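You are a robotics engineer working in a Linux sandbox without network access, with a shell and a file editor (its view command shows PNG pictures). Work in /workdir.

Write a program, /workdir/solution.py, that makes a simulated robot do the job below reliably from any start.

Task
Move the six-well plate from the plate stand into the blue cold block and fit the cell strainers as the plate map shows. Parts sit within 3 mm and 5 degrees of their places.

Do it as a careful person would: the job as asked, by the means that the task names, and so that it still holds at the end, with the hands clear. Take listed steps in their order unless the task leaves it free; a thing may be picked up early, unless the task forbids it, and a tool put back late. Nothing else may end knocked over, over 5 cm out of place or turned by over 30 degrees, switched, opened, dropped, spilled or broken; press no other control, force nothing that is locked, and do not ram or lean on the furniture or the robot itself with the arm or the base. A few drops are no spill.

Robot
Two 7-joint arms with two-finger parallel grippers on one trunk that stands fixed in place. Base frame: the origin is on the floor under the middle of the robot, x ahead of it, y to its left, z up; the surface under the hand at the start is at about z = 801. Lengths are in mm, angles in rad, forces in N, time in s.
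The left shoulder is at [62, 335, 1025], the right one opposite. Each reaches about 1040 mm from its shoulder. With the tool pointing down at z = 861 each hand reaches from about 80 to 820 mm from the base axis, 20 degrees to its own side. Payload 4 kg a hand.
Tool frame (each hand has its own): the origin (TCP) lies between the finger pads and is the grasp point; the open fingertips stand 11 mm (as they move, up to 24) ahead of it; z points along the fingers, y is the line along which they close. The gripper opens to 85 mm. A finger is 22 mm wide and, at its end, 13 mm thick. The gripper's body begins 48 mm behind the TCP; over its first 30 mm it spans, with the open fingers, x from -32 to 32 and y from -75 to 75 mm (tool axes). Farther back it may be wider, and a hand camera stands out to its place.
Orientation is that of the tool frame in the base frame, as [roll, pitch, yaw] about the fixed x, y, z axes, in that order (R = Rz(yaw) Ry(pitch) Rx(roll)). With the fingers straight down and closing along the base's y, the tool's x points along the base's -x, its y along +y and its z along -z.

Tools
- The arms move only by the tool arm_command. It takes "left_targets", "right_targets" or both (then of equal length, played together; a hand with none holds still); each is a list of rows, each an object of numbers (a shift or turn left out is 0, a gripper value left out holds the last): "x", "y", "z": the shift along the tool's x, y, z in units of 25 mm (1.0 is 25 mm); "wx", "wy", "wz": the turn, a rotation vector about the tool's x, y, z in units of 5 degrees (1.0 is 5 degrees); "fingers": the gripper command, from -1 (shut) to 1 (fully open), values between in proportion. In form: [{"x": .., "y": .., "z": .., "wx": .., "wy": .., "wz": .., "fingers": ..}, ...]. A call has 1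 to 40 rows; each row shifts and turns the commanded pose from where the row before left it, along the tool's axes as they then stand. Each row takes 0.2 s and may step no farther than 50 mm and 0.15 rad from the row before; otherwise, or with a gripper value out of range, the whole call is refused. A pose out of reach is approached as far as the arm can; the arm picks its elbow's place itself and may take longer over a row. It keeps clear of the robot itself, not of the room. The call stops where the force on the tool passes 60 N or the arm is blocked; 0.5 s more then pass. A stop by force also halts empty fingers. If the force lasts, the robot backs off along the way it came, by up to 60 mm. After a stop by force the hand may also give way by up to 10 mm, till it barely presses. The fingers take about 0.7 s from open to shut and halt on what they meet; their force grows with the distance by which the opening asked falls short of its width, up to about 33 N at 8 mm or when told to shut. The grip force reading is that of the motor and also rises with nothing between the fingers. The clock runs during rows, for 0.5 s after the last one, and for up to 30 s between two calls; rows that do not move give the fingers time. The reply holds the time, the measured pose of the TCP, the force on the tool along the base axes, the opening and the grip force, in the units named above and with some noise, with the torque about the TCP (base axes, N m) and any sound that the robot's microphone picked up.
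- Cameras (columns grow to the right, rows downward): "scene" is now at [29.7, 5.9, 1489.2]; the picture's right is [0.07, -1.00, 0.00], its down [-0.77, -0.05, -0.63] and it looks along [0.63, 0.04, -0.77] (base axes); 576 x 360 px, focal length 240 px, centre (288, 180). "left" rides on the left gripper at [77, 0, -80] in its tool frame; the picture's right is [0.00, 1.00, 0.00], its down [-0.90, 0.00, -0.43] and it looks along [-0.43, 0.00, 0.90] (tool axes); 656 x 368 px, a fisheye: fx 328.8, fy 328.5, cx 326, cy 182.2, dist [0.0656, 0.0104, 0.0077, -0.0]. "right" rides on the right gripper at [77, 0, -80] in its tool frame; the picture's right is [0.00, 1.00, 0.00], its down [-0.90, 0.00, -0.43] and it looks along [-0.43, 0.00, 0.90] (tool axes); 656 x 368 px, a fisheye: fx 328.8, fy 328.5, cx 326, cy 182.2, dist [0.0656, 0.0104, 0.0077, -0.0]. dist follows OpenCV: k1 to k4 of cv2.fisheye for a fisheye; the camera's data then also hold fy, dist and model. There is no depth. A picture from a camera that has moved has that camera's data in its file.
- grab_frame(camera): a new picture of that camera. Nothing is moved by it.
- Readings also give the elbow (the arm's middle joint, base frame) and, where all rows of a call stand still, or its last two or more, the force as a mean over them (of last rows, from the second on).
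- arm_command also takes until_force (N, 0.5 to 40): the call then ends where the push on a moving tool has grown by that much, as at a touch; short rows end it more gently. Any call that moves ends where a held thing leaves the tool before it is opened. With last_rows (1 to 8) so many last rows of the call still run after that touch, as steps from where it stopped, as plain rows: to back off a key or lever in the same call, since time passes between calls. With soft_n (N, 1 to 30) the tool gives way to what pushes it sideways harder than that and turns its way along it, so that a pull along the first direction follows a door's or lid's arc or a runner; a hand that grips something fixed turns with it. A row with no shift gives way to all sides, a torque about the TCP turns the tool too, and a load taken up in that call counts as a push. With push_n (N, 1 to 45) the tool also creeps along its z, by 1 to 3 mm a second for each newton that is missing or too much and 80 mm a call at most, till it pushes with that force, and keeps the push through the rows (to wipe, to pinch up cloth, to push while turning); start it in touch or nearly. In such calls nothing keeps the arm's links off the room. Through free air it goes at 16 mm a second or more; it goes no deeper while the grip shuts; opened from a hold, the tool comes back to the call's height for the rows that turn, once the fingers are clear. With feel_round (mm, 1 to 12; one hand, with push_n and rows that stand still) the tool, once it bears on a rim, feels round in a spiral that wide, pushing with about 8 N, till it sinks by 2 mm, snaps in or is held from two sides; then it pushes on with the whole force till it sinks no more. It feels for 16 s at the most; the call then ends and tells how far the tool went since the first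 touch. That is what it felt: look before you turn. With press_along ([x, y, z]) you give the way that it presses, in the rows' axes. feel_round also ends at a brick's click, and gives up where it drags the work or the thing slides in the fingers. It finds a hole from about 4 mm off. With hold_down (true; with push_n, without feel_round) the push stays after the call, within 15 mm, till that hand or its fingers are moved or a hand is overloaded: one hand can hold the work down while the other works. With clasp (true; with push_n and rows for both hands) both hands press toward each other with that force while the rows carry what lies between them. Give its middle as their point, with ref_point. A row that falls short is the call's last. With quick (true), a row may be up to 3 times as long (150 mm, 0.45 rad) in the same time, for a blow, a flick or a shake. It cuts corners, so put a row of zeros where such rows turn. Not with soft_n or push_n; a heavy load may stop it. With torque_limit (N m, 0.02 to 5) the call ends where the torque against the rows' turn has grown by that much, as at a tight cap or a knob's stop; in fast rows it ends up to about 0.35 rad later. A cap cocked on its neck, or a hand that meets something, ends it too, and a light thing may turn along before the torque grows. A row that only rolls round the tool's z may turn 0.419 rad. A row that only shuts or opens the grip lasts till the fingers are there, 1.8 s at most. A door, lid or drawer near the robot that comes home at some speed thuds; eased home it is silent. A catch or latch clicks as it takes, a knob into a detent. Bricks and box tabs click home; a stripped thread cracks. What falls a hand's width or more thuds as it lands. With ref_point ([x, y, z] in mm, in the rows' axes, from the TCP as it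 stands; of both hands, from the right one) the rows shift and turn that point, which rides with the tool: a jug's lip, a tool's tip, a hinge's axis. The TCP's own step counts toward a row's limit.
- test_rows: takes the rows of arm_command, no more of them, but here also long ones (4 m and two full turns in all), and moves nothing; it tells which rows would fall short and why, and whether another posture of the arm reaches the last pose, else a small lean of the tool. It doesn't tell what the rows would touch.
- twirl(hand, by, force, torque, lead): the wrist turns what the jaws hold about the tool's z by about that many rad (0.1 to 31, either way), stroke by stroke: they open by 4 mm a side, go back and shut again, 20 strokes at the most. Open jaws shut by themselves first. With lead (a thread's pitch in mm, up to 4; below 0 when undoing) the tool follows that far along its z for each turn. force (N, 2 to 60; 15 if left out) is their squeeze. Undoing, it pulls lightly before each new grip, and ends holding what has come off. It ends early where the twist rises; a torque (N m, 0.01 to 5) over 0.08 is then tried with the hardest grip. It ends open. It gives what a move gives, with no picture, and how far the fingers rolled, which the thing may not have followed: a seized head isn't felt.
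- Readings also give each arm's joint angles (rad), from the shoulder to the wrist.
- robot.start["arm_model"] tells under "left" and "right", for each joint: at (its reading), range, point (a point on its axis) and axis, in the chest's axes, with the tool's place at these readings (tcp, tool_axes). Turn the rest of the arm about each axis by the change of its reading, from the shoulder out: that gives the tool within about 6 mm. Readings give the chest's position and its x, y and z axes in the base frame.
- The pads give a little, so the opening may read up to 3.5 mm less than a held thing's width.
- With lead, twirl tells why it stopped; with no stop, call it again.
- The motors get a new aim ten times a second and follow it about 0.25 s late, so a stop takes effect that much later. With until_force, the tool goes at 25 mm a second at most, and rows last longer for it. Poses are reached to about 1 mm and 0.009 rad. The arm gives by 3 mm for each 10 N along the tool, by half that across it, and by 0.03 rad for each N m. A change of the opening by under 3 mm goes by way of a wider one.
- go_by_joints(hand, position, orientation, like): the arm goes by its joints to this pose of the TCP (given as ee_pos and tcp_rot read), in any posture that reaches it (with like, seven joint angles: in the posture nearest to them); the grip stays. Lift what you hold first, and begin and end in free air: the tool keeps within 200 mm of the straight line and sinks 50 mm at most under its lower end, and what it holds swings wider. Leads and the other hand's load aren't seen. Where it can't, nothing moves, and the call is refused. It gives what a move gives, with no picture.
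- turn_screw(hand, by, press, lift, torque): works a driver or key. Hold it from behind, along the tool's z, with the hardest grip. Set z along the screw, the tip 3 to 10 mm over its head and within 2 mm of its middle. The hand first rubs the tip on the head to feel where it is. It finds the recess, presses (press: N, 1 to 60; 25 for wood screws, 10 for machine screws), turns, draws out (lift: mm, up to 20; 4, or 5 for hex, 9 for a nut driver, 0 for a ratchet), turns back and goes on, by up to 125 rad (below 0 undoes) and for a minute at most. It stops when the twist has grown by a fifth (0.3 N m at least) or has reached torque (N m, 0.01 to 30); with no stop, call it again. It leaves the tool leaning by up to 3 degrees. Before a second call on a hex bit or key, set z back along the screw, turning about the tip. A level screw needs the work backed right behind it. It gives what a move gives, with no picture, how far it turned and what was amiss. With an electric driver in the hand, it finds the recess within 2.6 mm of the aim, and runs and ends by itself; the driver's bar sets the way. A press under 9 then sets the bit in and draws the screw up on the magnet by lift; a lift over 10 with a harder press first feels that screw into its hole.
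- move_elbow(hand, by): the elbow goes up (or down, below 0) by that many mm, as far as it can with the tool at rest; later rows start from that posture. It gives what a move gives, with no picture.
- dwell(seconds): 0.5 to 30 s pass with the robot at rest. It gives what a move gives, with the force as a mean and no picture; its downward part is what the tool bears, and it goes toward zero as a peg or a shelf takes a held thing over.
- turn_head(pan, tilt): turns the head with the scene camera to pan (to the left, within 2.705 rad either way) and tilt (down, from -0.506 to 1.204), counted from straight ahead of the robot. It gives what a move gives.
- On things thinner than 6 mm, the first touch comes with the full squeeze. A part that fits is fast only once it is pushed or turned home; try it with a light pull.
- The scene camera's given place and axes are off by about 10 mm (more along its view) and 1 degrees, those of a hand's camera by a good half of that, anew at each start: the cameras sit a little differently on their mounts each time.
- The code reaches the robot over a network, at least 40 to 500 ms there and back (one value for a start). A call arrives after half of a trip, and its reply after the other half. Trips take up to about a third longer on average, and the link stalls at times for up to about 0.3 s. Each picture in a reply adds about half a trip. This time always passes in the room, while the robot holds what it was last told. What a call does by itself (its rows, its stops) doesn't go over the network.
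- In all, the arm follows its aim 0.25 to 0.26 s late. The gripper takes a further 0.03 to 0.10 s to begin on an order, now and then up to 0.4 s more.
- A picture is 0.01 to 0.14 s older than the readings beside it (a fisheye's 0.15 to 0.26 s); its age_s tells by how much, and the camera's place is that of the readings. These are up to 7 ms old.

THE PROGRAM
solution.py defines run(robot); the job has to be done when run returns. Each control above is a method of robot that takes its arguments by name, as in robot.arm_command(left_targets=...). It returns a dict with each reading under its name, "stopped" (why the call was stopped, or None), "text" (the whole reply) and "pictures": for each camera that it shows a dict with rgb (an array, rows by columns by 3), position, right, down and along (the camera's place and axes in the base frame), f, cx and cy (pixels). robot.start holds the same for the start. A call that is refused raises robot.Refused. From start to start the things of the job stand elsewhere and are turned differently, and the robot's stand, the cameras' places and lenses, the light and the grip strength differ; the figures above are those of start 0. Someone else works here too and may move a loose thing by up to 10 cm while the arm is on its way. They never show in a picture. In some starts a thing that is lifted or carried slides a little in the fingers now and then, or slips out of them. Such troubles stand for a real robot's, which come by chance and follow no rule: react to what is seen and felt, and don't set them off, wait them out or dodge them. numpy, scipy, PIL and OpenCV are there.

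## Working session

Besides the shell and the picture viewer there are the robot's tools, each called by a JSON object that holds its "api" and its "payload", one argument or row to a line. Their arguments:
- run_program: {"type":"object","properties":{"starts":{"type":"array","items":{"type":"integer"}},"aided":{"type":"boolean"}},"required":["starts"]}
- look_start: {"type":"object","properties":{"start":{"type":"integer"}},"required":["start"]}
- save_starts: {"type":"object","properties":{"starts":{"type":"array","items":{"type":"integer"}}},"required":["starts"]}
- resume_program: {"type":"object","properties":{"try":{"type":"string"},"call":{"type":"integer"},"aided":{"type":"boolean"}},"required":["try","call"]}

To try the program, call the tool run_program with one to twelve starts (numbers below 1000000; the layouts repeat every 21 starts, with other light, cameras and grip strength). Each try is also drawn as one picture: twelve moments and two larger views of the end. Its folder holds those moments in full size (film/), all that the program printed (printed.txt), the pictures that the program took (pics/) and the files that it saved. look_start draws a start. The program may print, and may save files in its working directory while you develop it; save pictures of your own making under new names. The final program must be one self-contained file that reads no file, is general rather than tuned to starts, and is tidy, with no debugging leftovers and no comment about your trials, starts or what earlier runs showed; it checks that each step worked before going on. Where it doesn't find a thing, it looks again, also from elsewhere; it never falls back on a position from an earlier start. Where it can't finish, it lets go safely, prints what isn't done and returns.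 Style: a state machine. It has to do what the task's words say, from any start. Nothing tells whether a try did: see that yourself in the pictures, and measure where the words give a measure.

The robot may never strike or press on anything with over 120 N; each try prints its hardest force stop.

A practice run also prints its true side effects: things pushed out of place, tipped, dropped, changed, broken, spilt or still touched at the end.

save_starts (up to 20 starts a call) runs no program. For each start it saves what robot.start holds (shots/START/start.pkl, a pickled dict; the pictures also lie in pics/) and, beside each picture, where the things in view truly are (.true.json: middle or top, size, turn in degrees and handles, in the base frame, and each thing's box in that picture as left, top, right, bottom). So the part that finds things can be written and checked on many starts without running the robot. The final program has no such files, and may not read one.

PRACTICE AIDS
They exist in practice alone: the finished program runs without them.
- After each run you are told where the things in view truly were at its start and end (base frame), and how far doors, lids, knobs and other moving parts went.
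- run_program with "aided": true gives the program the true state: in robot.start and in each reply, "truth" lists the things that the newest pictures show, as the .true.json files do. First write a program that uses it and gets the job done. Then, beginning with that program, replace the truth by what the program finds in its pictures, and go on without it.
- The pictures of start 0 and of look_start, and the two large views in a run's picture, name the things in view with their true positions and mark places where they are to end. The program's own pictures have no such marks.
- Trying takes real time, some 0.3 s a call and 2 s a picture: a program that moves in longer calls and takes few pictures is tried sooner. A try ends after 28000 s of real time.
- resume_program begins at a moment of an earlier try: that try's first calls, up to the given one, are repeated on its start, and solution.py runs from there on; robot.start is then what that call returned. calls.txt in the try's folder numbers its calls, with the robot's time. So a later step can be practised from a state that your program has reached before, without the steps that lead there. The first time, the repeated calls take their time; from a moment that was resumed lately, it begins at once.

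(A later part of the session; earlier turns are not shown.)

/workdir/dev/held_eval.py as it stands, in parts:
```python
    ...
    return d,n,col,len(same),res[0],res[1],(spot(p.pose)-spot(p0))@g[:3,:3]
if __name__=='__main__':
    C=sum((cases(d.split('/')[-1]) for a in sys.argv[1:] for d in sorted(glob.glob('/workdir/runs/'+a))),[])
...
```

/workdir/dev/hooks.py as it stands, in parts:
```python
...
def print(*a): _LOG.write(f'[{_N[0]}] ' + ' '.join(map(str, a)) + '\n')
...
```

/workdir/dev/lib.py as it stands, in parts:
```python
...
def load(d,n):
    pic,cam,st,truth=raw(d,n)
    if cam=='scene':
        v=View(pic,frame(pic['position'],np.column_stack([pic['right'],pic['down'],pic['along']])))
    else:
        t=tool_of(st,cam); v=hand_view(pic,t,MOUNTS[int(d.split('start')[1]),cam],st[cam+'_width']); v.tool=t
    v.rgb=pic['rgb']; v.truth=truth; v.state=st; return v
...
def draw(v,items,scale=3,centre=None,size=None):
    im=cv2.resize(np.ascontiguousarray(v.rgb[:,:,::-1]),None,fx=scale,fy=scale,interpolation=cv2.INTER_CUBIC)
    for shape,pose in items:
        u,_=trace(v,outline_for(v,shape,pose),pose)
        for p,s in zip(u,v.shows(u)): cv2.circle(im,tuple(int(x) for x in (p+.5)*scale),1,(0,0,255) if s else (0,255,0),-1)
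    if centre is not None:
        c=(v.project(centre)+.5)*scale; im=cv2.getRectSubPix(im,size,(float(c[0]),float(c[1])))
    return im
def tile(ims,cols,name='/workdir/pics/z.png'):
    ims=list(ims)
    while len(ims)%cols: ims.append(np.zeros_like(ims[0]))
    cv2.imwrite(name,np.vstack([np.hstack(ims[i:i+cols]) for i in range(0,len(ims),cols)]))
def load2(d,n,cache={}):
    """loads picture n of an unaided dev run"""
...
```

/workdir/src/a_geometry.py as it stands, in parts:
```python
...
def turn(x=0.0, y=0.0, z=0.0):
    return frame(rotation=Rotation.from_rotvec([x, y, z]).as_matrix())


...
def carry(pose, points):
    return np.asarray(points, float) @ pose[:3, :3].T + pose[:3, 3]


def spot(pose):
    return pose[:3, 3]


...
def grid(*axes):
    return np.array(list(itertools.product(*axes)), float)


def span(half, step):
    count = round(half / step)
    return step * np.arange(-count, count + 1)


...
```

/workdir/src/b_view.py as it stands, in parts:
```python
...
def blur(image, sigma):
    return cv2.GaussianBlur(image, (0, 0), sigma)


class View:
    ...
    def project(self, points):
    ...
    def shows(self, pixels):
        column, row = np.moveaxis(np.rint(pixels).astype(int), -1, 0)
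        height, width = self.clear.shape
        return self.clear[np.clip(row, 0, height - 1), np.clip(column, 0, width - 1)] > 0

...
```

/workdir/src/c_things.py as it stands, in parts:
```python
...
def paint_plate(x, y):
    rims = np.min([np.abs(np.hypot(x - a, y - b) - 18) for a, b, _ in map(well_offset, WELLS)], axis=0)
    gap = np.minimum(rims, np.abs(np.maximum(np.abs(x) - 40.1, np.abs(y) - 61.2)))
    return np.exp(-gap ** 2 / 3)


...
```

```bash
cd /workdir && grep -n '^\[' runs/018_start0/log.txt | sed -n '28,48p' | tr '\n' ' '; sed -n '/^\[20[0-9]\] take/,/^\[246/p' runs/018_start0/log.txt | grep -v 'well \|block\|seated' | cut -c1-170 | tr -s ' ' | head -60;  sed -n '/pic 68 /,$p' runs/018_start6/log.txt | cut -c1-190 | tr -s ' '| sed -n '5,22p'; python - <<'E'
exec(open('dev/lib.py').read())
ims=[draw(load2('018_start6',n),[],1) for n in (43,46,50,54)]+[draw(load2('018_start0',n),[],1) for n in (241,)]+[draw(load2('018_start14',n),[],1) for n in (168,)  if os.path.exists('runs/018_start14/p168.pkl')]
tile(ims,2)
E
ls runs/018_start14/p1[67]*
```

```text
149:[138] inspect wells 157:[141] take strainer 165:[149] seat strainer 173:[159] inspect wells 182:[162] take strainer 191:[170] seat strainer 199:[180] inspect wells 209:[183] take strainer 217:[191] seat strainer 225:[201] inspect wells 236:[204] take strainer 239:[207] find strainers 242:[210] take strainer 248:[217] take strainer 254:[224] take strainer 257:[227] find strainers 261:[230] take strainer 269:[238] seat strainer 272:[241] the strainer is not in the fingers as it should be 273:[241] recover 274:[243] seat strainer [204] take strainer
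 pic 207 right t 346.80
 near purple Fit([364.7 -68.1 827.8] yaw 0.0 tilt 0.0 s=0.50) Fit([364.9 -67.9 827.7] yaw 45.2 tilt 6.0 s=0.60)
[207] find strainers
 pic 210 right t 351.50
 near purple Fit([365.1 -66.6 826.9] yaw 0.0 tilt 0.0 s=0.71)
[210] take strainer
 pic 213 right t 355.80
 near purple Fit([364.4 -68.4 828.7] yaw 0.0 tilt 0.0 s=0.60) Fit([364.3 -68.5 828.4] yaw -135.0 tilt 7.8 s=0.60)
 grip [13. 0.72 0. 48. ]
 pic 216 right t 361.00
 strainer Fit([364.2 -68.4 830.3] yaw -0.0 tilt 0.0 s=0.54) [-0.2 -0.1 1.7 -0. 0. -0. ]
[217] take strainer
 pic 220 right t 365.50
 near purple Fit([364.8 -67.7 827.2] yaw -0.0 tilt 0.0 s=0.69) Fit([364.7 -67.5 826.9] yaw 135.2 tilt 7.2 s=0.64)
 grip [13. 0.72 0. 48. ]
 pic 223 right t 370.80
 strainer Fit([364.8 -68.1 830.4] yaw -0.0 tilt 0.0 s=0.51) [-0. -0.4 3.2 -0. 0. -0. ]
[224] take strainer
 pic 227 right t 375.40
 near purple Fit([364.5 -68.1 827.3] yaw -0.0 tilt 0.0 s=0.50) Fit([364.7 -68.1 827.8] yaw 0.1 tilt 5.5 s=0.61)
[227] find strainers
 pic 230 right t 381.20
 near yellow Fit([531.1 516.2 831.6] yaw 0.0 tilt 0.0 s=0.38) Fit([523.5 509.9 829.5] yaw 135.0 tilt 19.4 s=0.51)
 near purple Fit([365.8 -71.5 827. ] yaw -0.0 tilt 0.0 s=0.67) Fit([365.9 -71.4 831.8] yaw 90.0 tilt 19.7 s=0.75)
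[230] take strainer
 pic 233 right t 388.80
 near purple Fit([364.7 -68.2 828.7] yaw -0.0 tilt 0.0 s=0.73)
 grip [13. 0.72 0. 48. ]
 pic 236 right t 392.90
 strainer Fit([364.5 -68.2 830.3] yaw -0.0 tilt 0.0 s=0.59) [-0.2 -0.1 1.6 -0. 0. -0. ]
 lower right [ -1.67 -0.28 -20.9 ] [-0.33 -0.02 -0.8 ]
 width 31.10
[238] seat strainer
 pic 241 right t 401.60
 strainer in hand 0.41 [-10. -0.1 -0.3 -0.2 -23. -0. ] 31.10
[241] the strainer is not in the fingers as it should be
[241] recover
[243] seat strainer
 pic 246 right t 407.60
 strainer in hand 0.36 [-11.6 0.5 -6.3 -1.9 -26.9 -0.5] 31.10
[246] the strainer is not in the fingers as it should be
 pic 71 left t 200.00
 sight plate [ 777.9 736.6 1068.3] yaw -45.1 tilt 0.0 Fit([ 782.4 741.7 1087.6] yaw -41.0 tilt 20.2 s=0.60)
[71] take plate
 pic 75 left t 209.20
 sight plate [ 719.9 710.4 1087.6] yaw 44.9 tilt 0.0 Fit([ 722.8 714.3 1089.1] yaw 45.8 tilt 2.0 s=0.10)
[75] find plate
 pic 80 left t 219.80
 sight plate [ 974.4 150.6 1068.3] yaw 126.8 tilt 0.0 Fit([ 978.7 146.7 1082.1] yaw 122.4 tilt 23.0 s=0.41)
 sight plate [ 973.2 130.6 1053.3] yaw 62.3 tilt 0.0 Fit([ 974.4 132.7 1065.6] yaw 63.1 tilt 13.2 s=0.29)
 sight plate [ 908.2 160.6 1083.3] yaw 49.4 tilt 0.0 Fit([ 908.3 162.3 1083.2] yaw 48.4 tilt 2.6 s=0.20)
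 pic 83 left t 232.50
 sight plate [ 966.2 149.8 1068.3] yaw -36.5 tilt 0.0 Fit([ 961.4 140.1 1081.1] yaw -39.4 tilt 19.6 s=0.33)
 sight plate [ 588.7 -11.5 1053.3] yaw 45.1 tilt 0.0 Fit([ 582.8 -6.7 1061. ] yaw 42.9 tilt 8.4 s=0.27)
 sight plate [ 571.2 31. 1083.3] yaw 45.1 tilt 0.0 Fit([ 576.6 26.7 1088.9] yaw 45.7 tilt 1.1 s=0.28)
 pic 86 left t 245.70
 sight plate [ 777.9 737.9 1068.3] yaw -45.1 tilt 0.0 Fit([ 782.4 744.7 1087. ] yaw -41.4 tilt 20.3 s=0.60)
[86] take plate
 pic 90 left t 256.50
runs/018_start14/p168.pkl
runs/018_start14/p171.pkl
runs/018_start14/p174.pkl
runs/018_start14/p177.pkl
```

View /workdir/pics/z.png

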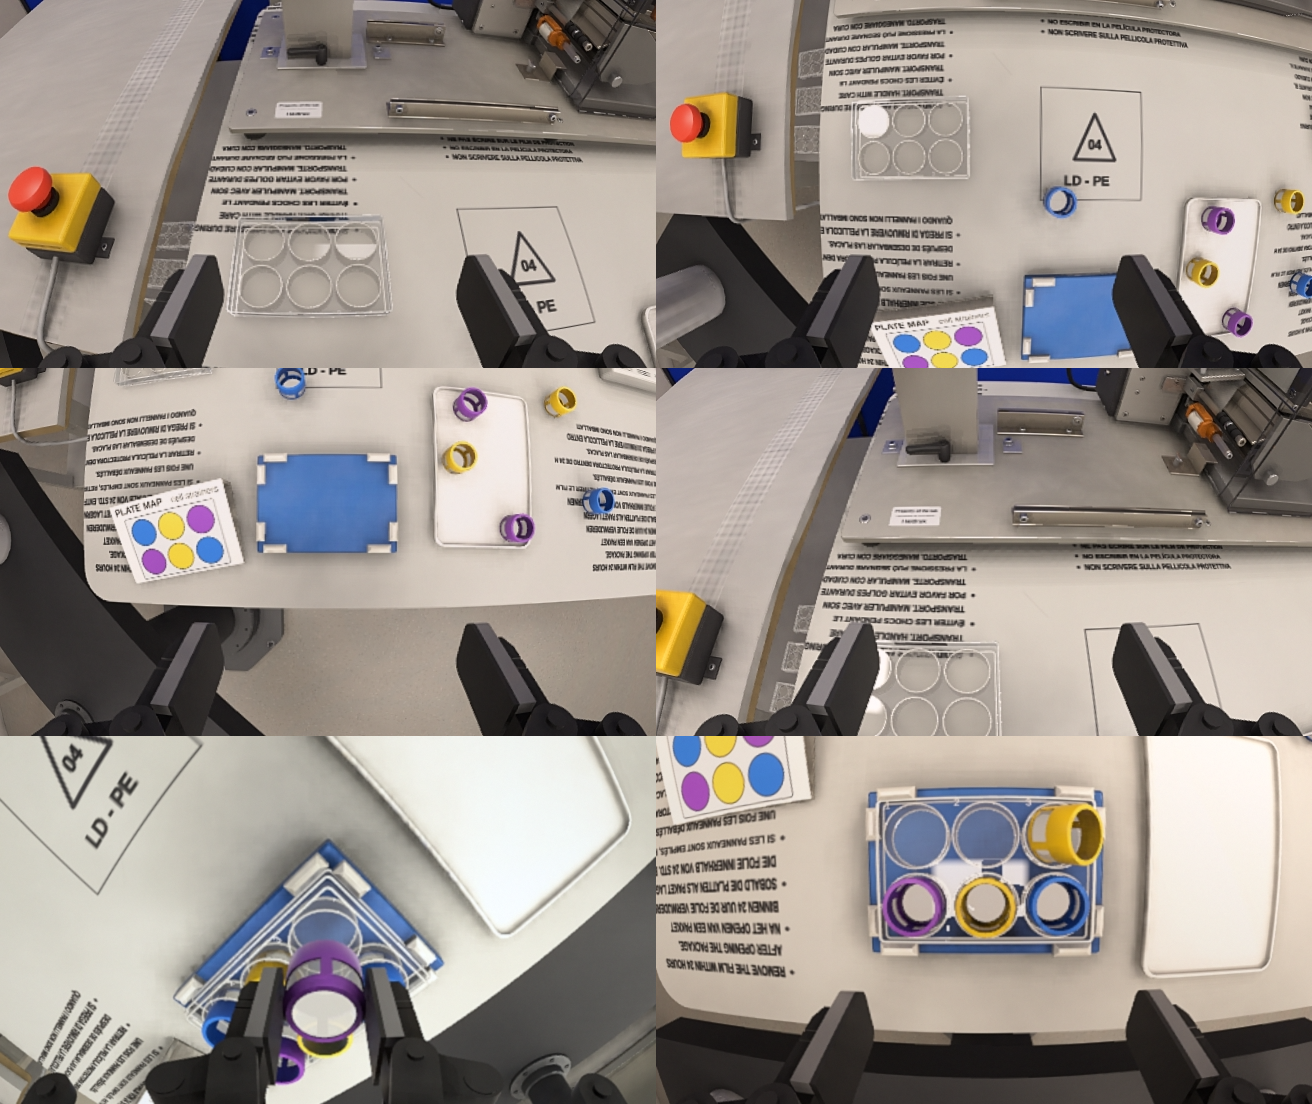

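```bash
cd /workdir && cat > dev/plate_eval.py <<'E'
exec(open('/workdir/dev/lib.py').read())
def dbg(*a):pass
def plate_cases(pat):
    for d in sorted(glob.glob('/workdir/runs/'+pat)):
        for f in sorted(glob.glob(d+'/p*.pkl')):
            r=pickle.load(open(f,'rb'))
            if 'left' not in r['pictures'] or 'truth' not in r or r['state']['left_width']<60: continue
            T=r['truth']; T=T['things'] if isinstance(T,dict) else T
            P=[t for t in T if 'therm' in t['name']]
            if P: yield d.split('/')[-1],int(f[-7:-4]),P[0]
E
python - <<'E'
exec(open('dev/plate_eval.py').read())
def bright(view):
    g=blur(view.grey,0.7)
    med=cv2.medianBlur(np.clip(view.grey*150,0,255).astype(np.uint8),15).astype(np.float32)/150
    b=np.maximum(g,blur(med,2))
    return b-blur(b,2.5)
C=[c for c in plate_cases('018_*') if c[2]['centre'][2]<900]
print([(c[0][4:],c[1],c[2]['centre'],c[2]['tilt']) for c in C][:40])
ims=[]
for d,n in (('018_start6',43),('018_start6',46),('018_start14',43),('018_start9',43)):
    v=load2(d,n)
    for f in (thin_lines,bright):
        ims.append(np.clip(128+f(v)/0.06*127,0,255).astype(np.uint8))
tile(ims,2)
E
```

```text
[('start0', 71, [311.0, 59.0, 825.0], 0), ('start14', 43, [565.0, 112.0, 810.0], 0), ('start14', 46, [565.0, 112.0, 810.0], 0), ('start14', 49, [565.0, 112.0, 810.0], 0), ('start14', 52, [565.0, 112.0, 810.0], 0), ('start14', 72, [361.0, 10.0, 825.0], 0), ('start6', 43, [496.0, 226.0, 810.0], 180), ('start6', 46, [496.0, 226.0, 810.0], 180), ('start6', 50, [496.0, 226.0, 810.0], 180), ('start6', 54, [496.0, 226.0, 810.0], 180), ('start6', 57, [496.0, 226.0, 810.0], 180), ('start6', 60, [496.0, 226.0, 810.0], 180), ('start6', 65, [496.0, 226.0, 810.0], 180), ('start6', 68, [496.0, 226.0, 810.0], 180), ('start6',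 71, [496.0, 226.0, 810.0], 180), ('start6', 75, [496.0, 226.0, 810.0], 180), ('start6', 80, [496.0, 226.0, 810.0], 180), ('start6', 83, [496.0, 226.0, 810.0], 180), ('start6', 86, [496.0, 226.0, 810.0], 180), ('start6', 90, [496.0, 226.0, 810.0], 180), ('start6', 94, [496.0, 226.0, 810.0], 180), ('start6', 97, [496.0, 226.0, 810.0], 180), ('start6', 100, [496.0, 226.0, 810.0], 180), ('start6', 103, [496.0, 226.0, 810.0], 180), ('start6', 107, [496.0, 226.0, 810.0], 180), ('start6', 110, [496.0, 226.0, 810.0], 180), ('start6', 113, [496.0, 226.0, 810.0], 180), ('start6', 116, [496.0, 226.0, 810.0], 180), ('start6', 120, [496.0, 226.0, 810.0], 180), ('start6', 123, [496.0, 226.0, 810.0], 180), ('start6', 126, [496.0, 226.0, 810.0], 180), ('start6', 129, [496.0, 226.0, 810.0], 180), ('start6', 133, [496.0, 226.0, 810.0], 180), ('start6', 136, [496.0, 226.0, 810.0], 180), ('start6', 139, [496.0, 226.0, 810.0], 180), ('start6', 142, [496.0, 226.0, 810.0], 180), ('start6', 146, [496.0, 226.0, 810.0], 180), ('start6', 149, [496.0, 226.0, 810.0], 180), ('start6', 152, [496.0, 226.0, 810.0], 180), ('start6', 155, [496.0, 226.0, 810.0], 180)]
```

View /workdir/pics/z.png

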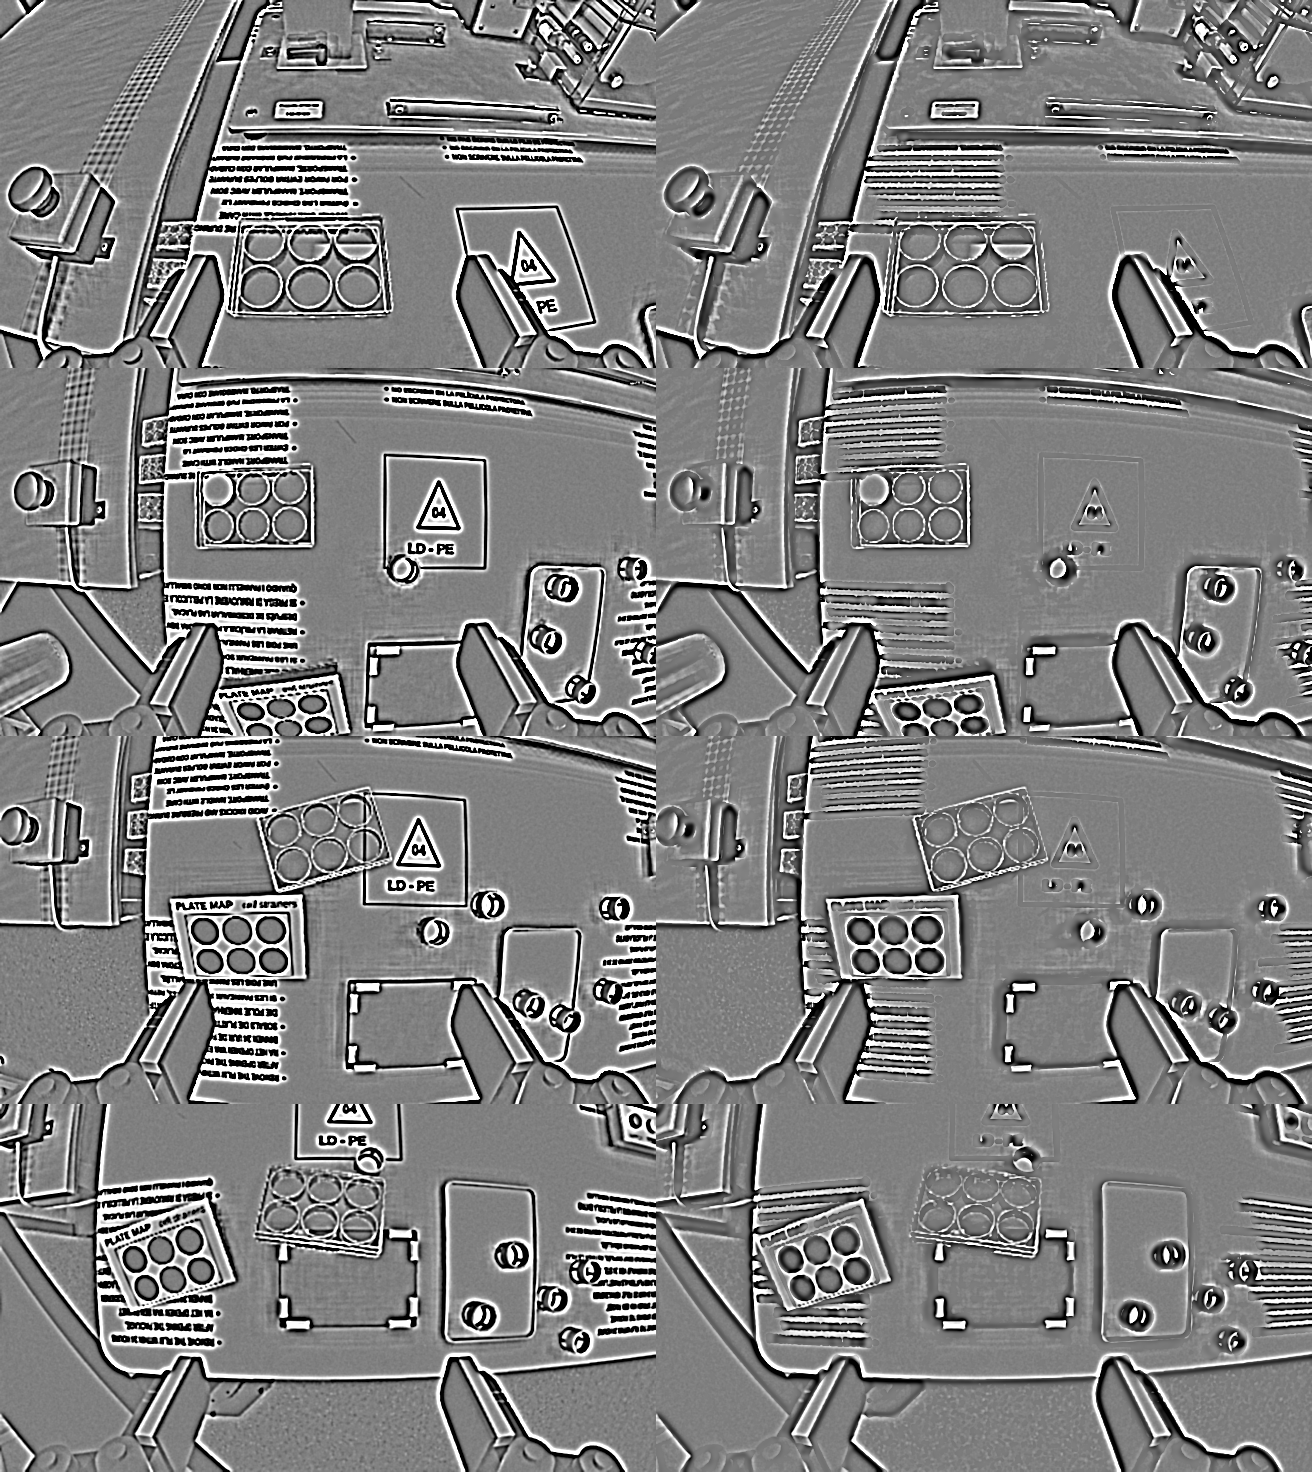

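```bash
cd /workdir && cat > dev/plate_eval2.py <<'E'
exec(open('/workdir/dev/plate_eval.py').read())
import sys
from multiprocessing import Pool
def bright(view):
    g=blur(view.grey,0.7)
    med=cv2.medianBlur(np.clip(view.grey*150,0,255).astype(np.uint8),15).astype(np.float32)/150
    b=np.maximum(g,blur(med,2))
    return b-blur(b,2.5)
def margin(view,image,middle,yaw,truth,method,half=170,step=1.25):
    plan,points=view.plan(image,middle,half+96,step); offsets=span(96,step); k=len(offsets)//2
    cells=np.stack(np.broadcast_arrays(offsets[:,None],offsets[None,:],0.0),-1); good=bad=-9
    dist=np.linalg.norm(points[k:-k,k:-k,:2]-truth[:2],axis=2)
    for y in yaw+span(math.pi/2,.075):
        l=carry(turn(z=-y),cells); pat=paint_plate(l[...,0],l[...,1]).astype(np.float32)
        if method=='plain': s=cv2.matchTemplate(plan,pat/pat.sum(),cv2.TM_CCORR)
        else:
            box=((np.abs(l[...,0])<46)&(np.abs(l[...,1])<67)).astype(np.float32)
            s=cv2.matchTemplate(plan,pat/pat.sum()-box/box.sum(),cv2.TM_CCORR)/np.sqrt(np.maximum(cv2.matchTemplate(plan*plan,box/box.sum(),cv2.TM_CCORR),0)+.03)
        good=max(good,s[dist<8].max()); bad=max(bad,s[dist>25].max())
    return good/bad
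def one(c):
    d,n,t=c; v=load2(d,n); top=np.array(t['centre'])+(0,0,10.3)
    if not v.shows(v.project(top+grid((-30,30),(-30,30),[0]))).all() or np.linalg.norm(spot(v.pose)-top)<200: return None
    yaw=math.radians(t['yaw']+90)+.03; mid=top+(30,-20,4 if top[2]>830 else 0)
    return d[4:],n,t['centre'],t['tilt'],np.array([margin(v,np.clip(f(v)/.06,-1,1),mid,yaw,top,m) for f in (thin_lines,bright) for m in ('plain','norm')])
if __name__=='__main__':
    C=[c for a in sys.argv[1:] for c in plate_cases(a) if not(c[2]['tilt']>90 and c[1]>60)]
    for r in Pool(2).map(one,C):
        if r: print(*r)
E
python dev/plate_eval2.py '018_*' '015_start3*'
```

```text
start0 21 [793.0, 260.0, 1059.0] 0 [1.47 1.43 1.57 1.41]
start0 24 [793.0, 260.0, 1059.0] 0 [1.54 1.42 1.62 1.41]
start0 27 [793.0, 260.0, 1059.0] 0 [1.06 1.09 1.02 1.07]
start0 41 [794.0, 260.0, 1059.0] 0 [1.48 1.39 1.57 1.42]
start0 44 [794.0, 260.0, 1059.0] 0 [1.41 1.39 1.51 1.36]
start0 47 [794.0, 260.0, 1059.0] 0 [1.09 1.09 1.1  1.14]
start14 21 [843.0, 210.0, 1059.0] 0 [1.52 1.3  1.62 1.32]
start14 24 [843.0, 210.0, 1059.0] 0 [1.33 1.35 1.52 1.33]
start14 27 [843.0, 210.0, 1059.0] 0 [0.73 0.77 0.36 0.68]
start14 43 [565.0, 112.0, 810.0] 0 [0.84 1.28 1.33 1.54]
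start14 46 [565.0, 112.0, 810.0] 0 [0.84 1.35 1.42 1.34]
start14 49 [565.0, 112.0, 810.0] 0 [0.84 1.07 1.41 1.15]
start6 21 [695.0, 427.0, 1059.0] 0 [1.51 1.25 1.62 1.27]
start6 24 [695.0, 427.0, 1059.0] 0 [1.38 1.31 1.53 1.29]
start6 27 [695.0, 427.0, 1059.0] 0 [0.7  0.7  0.11 0.62]
start6 43 [496.0, 226.0, 810.0] 180 [0.41 0.51 0.22 0.48]
start6 46 [496.0, 226.0, 810.0] 180 [0.46 0.63 0.51 0.67]
start6 60 [496.0, 226.0, 810.0] 180 [0.35 0.58 0.46 0.68]
start9 21 [730.0, 391.0, 1059.0] 0 [1.54 1.31 1.59 1.27]
start9 24 [730.0, 391.0, 1059.0] 0 [1.41 1.39 1.55 1.36]
start9 27 [730.0, 391.0, 1059.0] 0 [1.   0.98 0.96 0.91]
start9 43 [563.0, -20.0, 823.0] 18 [0.69 1.06 0.69 0.98]
start9 49 [563.0, -20.0, 823.0] 18 [0.58 0.77 0.56 0.87]
start9 55 [563.0, -20.0, 823.0] 18 [0.39 0.5  0.17 0.35]
start9 58 [563.0, -20.0, 823.0] 18 [1.07 1.31 1.23 1.27]
start9 61 [563.0, -20.0, 823.0] 18 [0.73 1.13 0.86 1.14]
start9 64 [563.0, -20.0, 823.0] 18 [0.75 1.16 0.99 1.17]
start9 70 [563.0, -20.0, 823.0] 18 [0.52 0.77 0.62 1.05]
start9 76 [563.0, -20.0, 823.0] 18 [0.39 0.53 0.19 0.39]
start9 79 [563.0, -20.0, 823.0] 18 [1.05 1.31 1.28 1.31]
start9 82 [563.0, -20.0, 823.0] 18 [0.77 1.16 0.97 1.17]
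start9 85 [563.0, -20.0, 823.0] 18 [0.63 1.05 0.97 1.11]
start32 24 [793.0, 260.0, 1059.0] 0 [1.52 1.42 1.67 1.43]
start32 27 [793.0, 260.0, 1059.0] 0 [1.46 1.41 1.59 1.39]
start32 31 [793.0, 260.0, 1059.0] 0 [0.96 0.79 0.54 0.74]
start33 23 [743.0, 210.0, 1059.0] 0 [1.66 1.38 1.77 1.41]
start33 26 [743.0, 210.0, 1059.0] 0 [1.48 1.31 1.58 1.33]
start33 30 [743.0, 210.0, 1059.0] 0 [0.97 0.92 0.87 0.89]
start34 21 [793.0, 260.0, 1059.0] 0 [1.46 1.43 1.58 1.38]
start34 24 [793.0, 260.0, 1059.0] 0 [1.4  1.4  1.61 1.38]
start34 27 [793.0, 260.0, 1059.0] 0 [1.03 1.   0.86 0.95]
```

```bash
cd /workdir && python - <<'E'
exec(open('dev/plate_eval2.py').read().split("if __name__")[0])
ims=[]
for d,n,c in (('018_start6',24,(695,427,1069)),('018_start6',27,(695,427,1069)),('018_start9',43,(563,-20,833)),('018_start9',61,(563,-20,833))):
    v=load2(d,n); ims.append(draw(v,[],2,np.array(c),(440,330))); print(np.linalg.norm(spot(v.pose)-c))
    pl,_=v.plan(np.clip(bright(v)/.06,-1,1),np.array(c,float),110,0.5); 
    ims.append(np.dstack([np.clip(128+127*pl[::-1,::-1][55:385,:440],0,255).astype(np.uint8)]*3))
tile(ims,4)
E
sed -n '/^\[38\] rec/,/carry plate/p' runs/018_start9/log.txt | cut -c1-190 | tr -s ' '| grep -v 's=0.[0-3]' | head -40
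```

```text
328.1471696663932
238.98658112287524
333.61631711535864
327.8587796368137
[38] recover
[40] find plate
 pic 43 left t 91.10
 pic 46 left t 108.20
 sight plate [572.9 264.4 820.3] yaw 45.1 tilt 0.0 Fit([573.5 269.6 809.6] yaw 45.4 tilt 11.1 s=0.41)
 pic 49 left t 123.80
 sight plate [400.4 64.3 820.3] yaw 62.3 tilt 0.0 Fit([397.8 68.1 808.1] yaw 60.5 tilt 14.3 s=0.41)
 pic 52 left t 141.10
 sight plate [570. 263.1 820.3] yaw 45.1 tilt 0.0 Fit([574.1 272.2 800.2] yaw 45.1 tilt 15.3 s=0.42)
 pic 55 left t 157.80
 pic 58 left t 174.50
 sight plate [566.2 -17.9 840.3] yaw 36.5 tilt 0.0 Fit([566. -17.4 832.5] yaw 37.1 tilt 16.5 s=0.66)
[58] take plate
 pic 61 left t 186.90
[61] find plate
 pic 64 left t 194.70
 pic 67 left t 211.60
 sight plate [572.9 264.4 820.3] yaw 45.1 tilt 0.0 Fit([573.8 269.7 808.6] yaw 45.5 tilt 10.5 s=0.40)
 pic 70 left t 225.70
 sight plate [401.6 63.1 820.3] yaw 62.3 tilt 0.0 Fit([397.7 67.7 808.3] yaw 60.2 tilt 13.4 s=0.42)
 pic 73 left t 239.60
 sight plate [570. 263.1 820.3] yaw 45.1 tilt 0.0 Fit([574.4 272.2 800.1] yaw 45.1 tilt 16.0 s=0.44)
 pic 76 left t 253.50
 pic 79 left t 268.00
 sight plate [566.2 -17.9 840.3] yaw 36.5 tilt 0.0 Fit([566.6 -17.6 833.3] yaw 37.0 tilt 16.5 s=0.67)
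[79] take plate
 pic 82 left t 279.00
 sight plate [567.9 -17.6 833.3] yaw 37.0 tilt 0.0 Fit([566.8 -17.7 833.2] yaw 37.2 tilt 18.0 s=0.71)
 pic 85 left t 286.40
 plate Fit([566.2 -18. 833. ] yaw 37.1 tilt 18.1 s=0.73) 0.77
 pic 88 left t 291.70
 plate Fit([565.8 -18.1 832.8] yaw 37.2 tilt 17.6 s=0.69) 0.80
 lower left [ 0.25 -1.14 -22.54] [-1.45 -0.56 -0.16]
 width 52.10
[91] carry plate
```

View /workdir/pics/z.png

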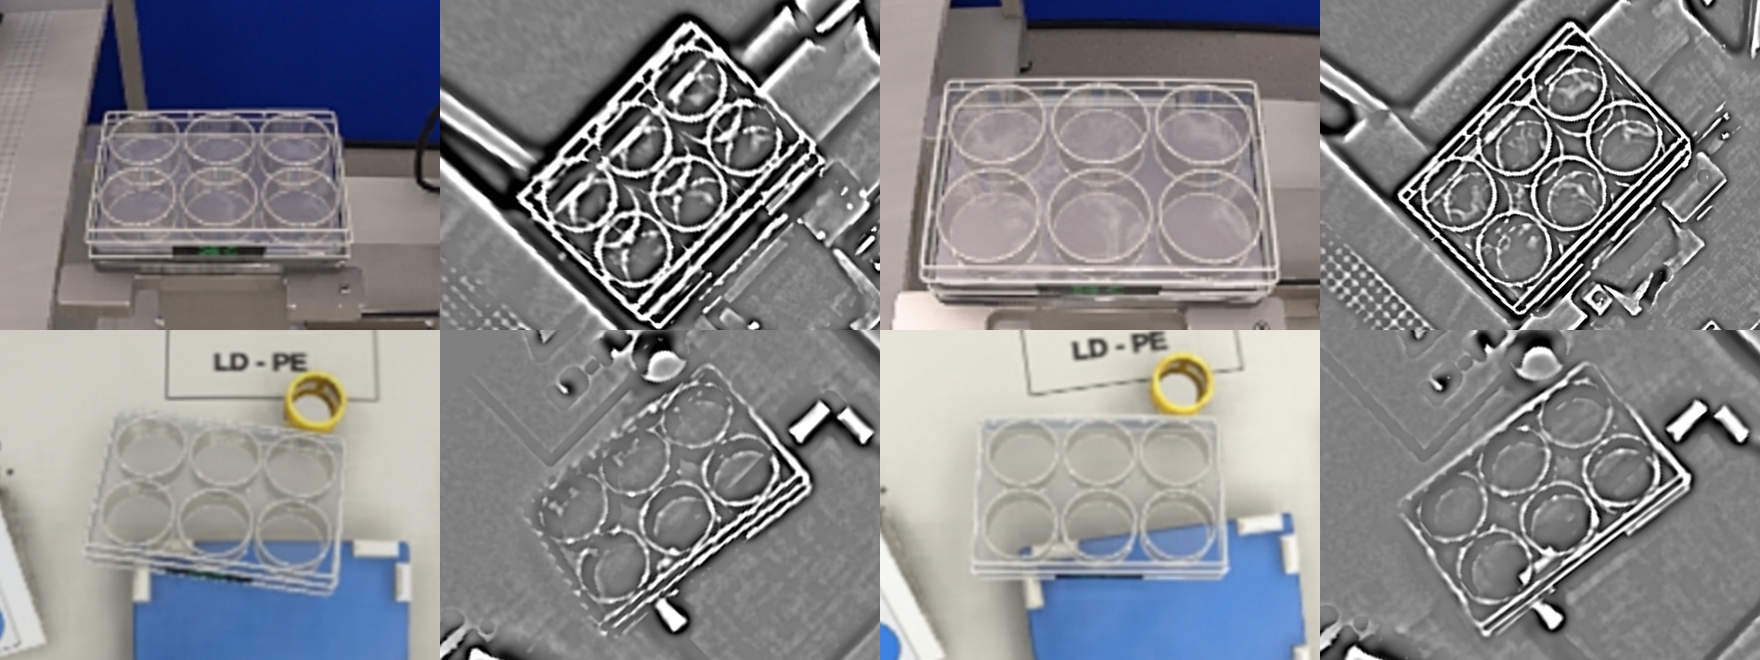

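```bash
cd /workdir && cat > dev/plate_eval3.py <<'E'
exec(open('/workdir/dev/plate_eval.py').read())
import sys
from multiprocessing import Pool
def field(plan,eps,sig):
    d0,d1=np.gradient(blur(plan,0.9)); (a,b),(_,c)=np.gradient(d0),np.gradient(d1)
    f=np.dstack([c-a,-2*b])*(a+c<0)[...,None]
    f=f/np.sqrt((f**2).sum(2,keepdims=True)+eps**2)
    return blur(f.astype(np.float32),sig)
def margin(view,middle,yaw,truth,eps,sig,half=170,step=1.25):
    plan,points=view.plan(view.grey,middle,half+96,step); offsets=span(96,step); k=len(offsets)//2
    F=field(plan,eps,sig)
    cells=np.stack(np.broadcast_arrays(offsets[:,None],offsets[None,:],0.0),-1); good=bad=-9
    dist=np.linalg.norm(points[k:-k,k:-k,:2]-truth[:2],axis=2)
    for y in yaw+span(math.pi/2,.075):
        l=carry(turn(z=-y),cells); pat=paint_plate(l[...,0],l[...,1]).astype(np.float32)
        P=field(pat,.05,.1)
        s=cv2.matchTemplate(F,P/np.linalg.norm(P,axis=2).sum(),cv2.TM_CCORR)
        good=max(good,s[dist<8].max()); bad=max(bad,s[dist>45].max())
    return good/bad,good
def one(c):
    d,n,t=c; v=load2(d,n); top=np.array(t['centre'])+(0,0,10.3)
    if not v.shows(v.project(top+grid((-30,30),(-30,30),[0]))).all() or np.linalg.norm(spot(v.pose)-top)<200: return None
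    yaw=math.radians(t['yaw']+90)+.03; mid=top+(30,-20,4 if top[2]>830 else 0)
    r=np.array([margin(v,mid,yaw,top,e,s) for e,s in ((.003,.6),(.003,1.2),(.008,.6),(.008,1.2),(.008,1.8))])
    return d[4:],n,t['centre'],t['tilt'],r[:,0],r[3,1].round(2)
if __name__=='__main__':
    C=[c for a in sys.argv[1:] for c in plate_cases(a) if not(c[2]['tilt']>90 and c[1]>60)]
    for r in Pool(2).map(one,C):
        if r: print(*r)
E
time python dev/plate_eval3.py '018_*' '015_start33'
```

```text
start0 21 [793.0, 260.0, 1059.0] 0 [2.5  2.52 2.6  2.58 2.45] 0.44
start0 24 [793.0, 260.0, 1059.0] 0 [2.35 2.35 2.46 2.47 2.46] 0.4
start0 27 [793.0, 260.0, 1059.0] 0 [1.72 1.54 1.83 1.66 1.52] 0.35
start0 41 [794.0, 260.0, 1059.0] 0 [2.35 2.3  2.34 2.29 2.21] 0.42
start0 44 [794.0, 260.0, 1059.0] 0 [2.41 2.42 2.45 2.48 2.39] 0.41
start0 47 [794.0, 260.0, 1059.0] 0 [1.76 1.62 1.87 1.75 1.63] 0.36
start14 21 [843.0, 210.0, 1059.0] 0 [1.89 1.88 1.9  1.9  1.85] 0.37
start14 24 [843.0, 210.0, 1059.0] 0 [2.3  2.36 2.34 2.38 2.29] 0.36
start14 27 [843.0, 210.0, 1059.0] 0 [1.65 1.51 1.77 1.63 1.55] 0.33
start14 43 [565.0, 112.0, 810.0] 0 [1.5  1.31 1.55 1.36 1.21] 0.38
start14 46 [565.0, 112.0, 810.0] 0 [1.63 1.43 1.71 1.51 1.35] 0.38
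start14 49 [565.0, 112.0, 810.0] 0 [2.36 2.04 2.45 2.16 1.84] 0.39
start6 21 [695.0, 427.0, 1059.0] 0 [2.25 2.27 2.29 2.32 2.27] 0.38
start6 24 [695.0, 427.0, 1059.0] 0 [2.29 2.29 2.34 2.3  2.22] 0.37
start6 27 [695.0, 427.0, 1059.0] 0 [2.22 2.18 2.38 2.26 1.99] 0.34
start6 43 [496.0, 226.0, 810.0] 180 [1.82 1.8  1.78 1.87 1.86] 0.32
start6 46 [496.0, 226.0, 810.0] 180 [1.64 1.66 1.61 1.61 1.62] 0.36
start6 60 [496.0, 226.0, 810.0] 180 [1.42 1.46 1.43 1.5  1.54] 0.28
start9 21 [730.0, 391.0, 1059.0] 0 [2.46 2.48 2.46 2.54 2.41] 0.4
start9 24 [730.0, 391.0, 1059.0] 0 [2.38 2.37 2.33 2.32 2.33] 0.39
start9 27 [730.0, 391.0, 1059.0] 0 [1.78 1.65 2.06 1.94 1.83] 0.34
start9 43 [563.0, -20.0, 823.0] 18 [1.58 1.51 1.6  1.55 1.48] 0.27
start9 49 [563.0, -20.0, 823.0] 18 [1.35 1.33 1.38 1.37 1.36] 0.25
start9 55 [563.0, -20.0, 823.0] 18 [0.95 0.94 0.98 0.99 1.02] 0.18
start9 58 [563.0, -20.0, 823.0] 18 [2.2  2.09 2.29 2.18 1.99] 0.35
start9 61 [563.0, -20.0, 823.0] 18 [1.74 1.75 1.81 1.8  1.74] 0.29
start9 64 [563.0, -20.0, 823.0] 18 [1.86 1.75 1.85 1.77 1.75] 0.29
start9 70 [563.0, -20.0, 823.0] 18 [1.37 1.32 1.42 1.36 1.33] 0.25
start9 76 [563.0, -20.0, 823.0] 18 [1.   0.98 1.03 1.02 1.06] 0.18
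start9 79 [563.0, -20.0, 823.0] 18 [2.05 1.9  2.13 1.99 1.84] 0.34
start9 82 [563.0, -20.0, 823.0] 18 [1.91 1.88 1.88 1.9  1.81] 0.3
start9 85 [563.0, -20.0, 823.0] 18 [1.8  1.9  1.87 1.91 1.98] 0.31
start33 23 [743.0, 210.0, 1059.0] 0 [2.71 2.7  2.64 2.66 2.59] 0.43
start33 26 [743.0, 210.0, 1059.0] 0 [1.99 1.99 2.06 2.07 2.04] 0.38
start33 30 [743.0, 210.0, 1059.0] 0 [1.78 1.62 1.9  1.74 1.61] 0.34
real	1m52.588s
user	3m32.021s
sys	0m1.836s
```

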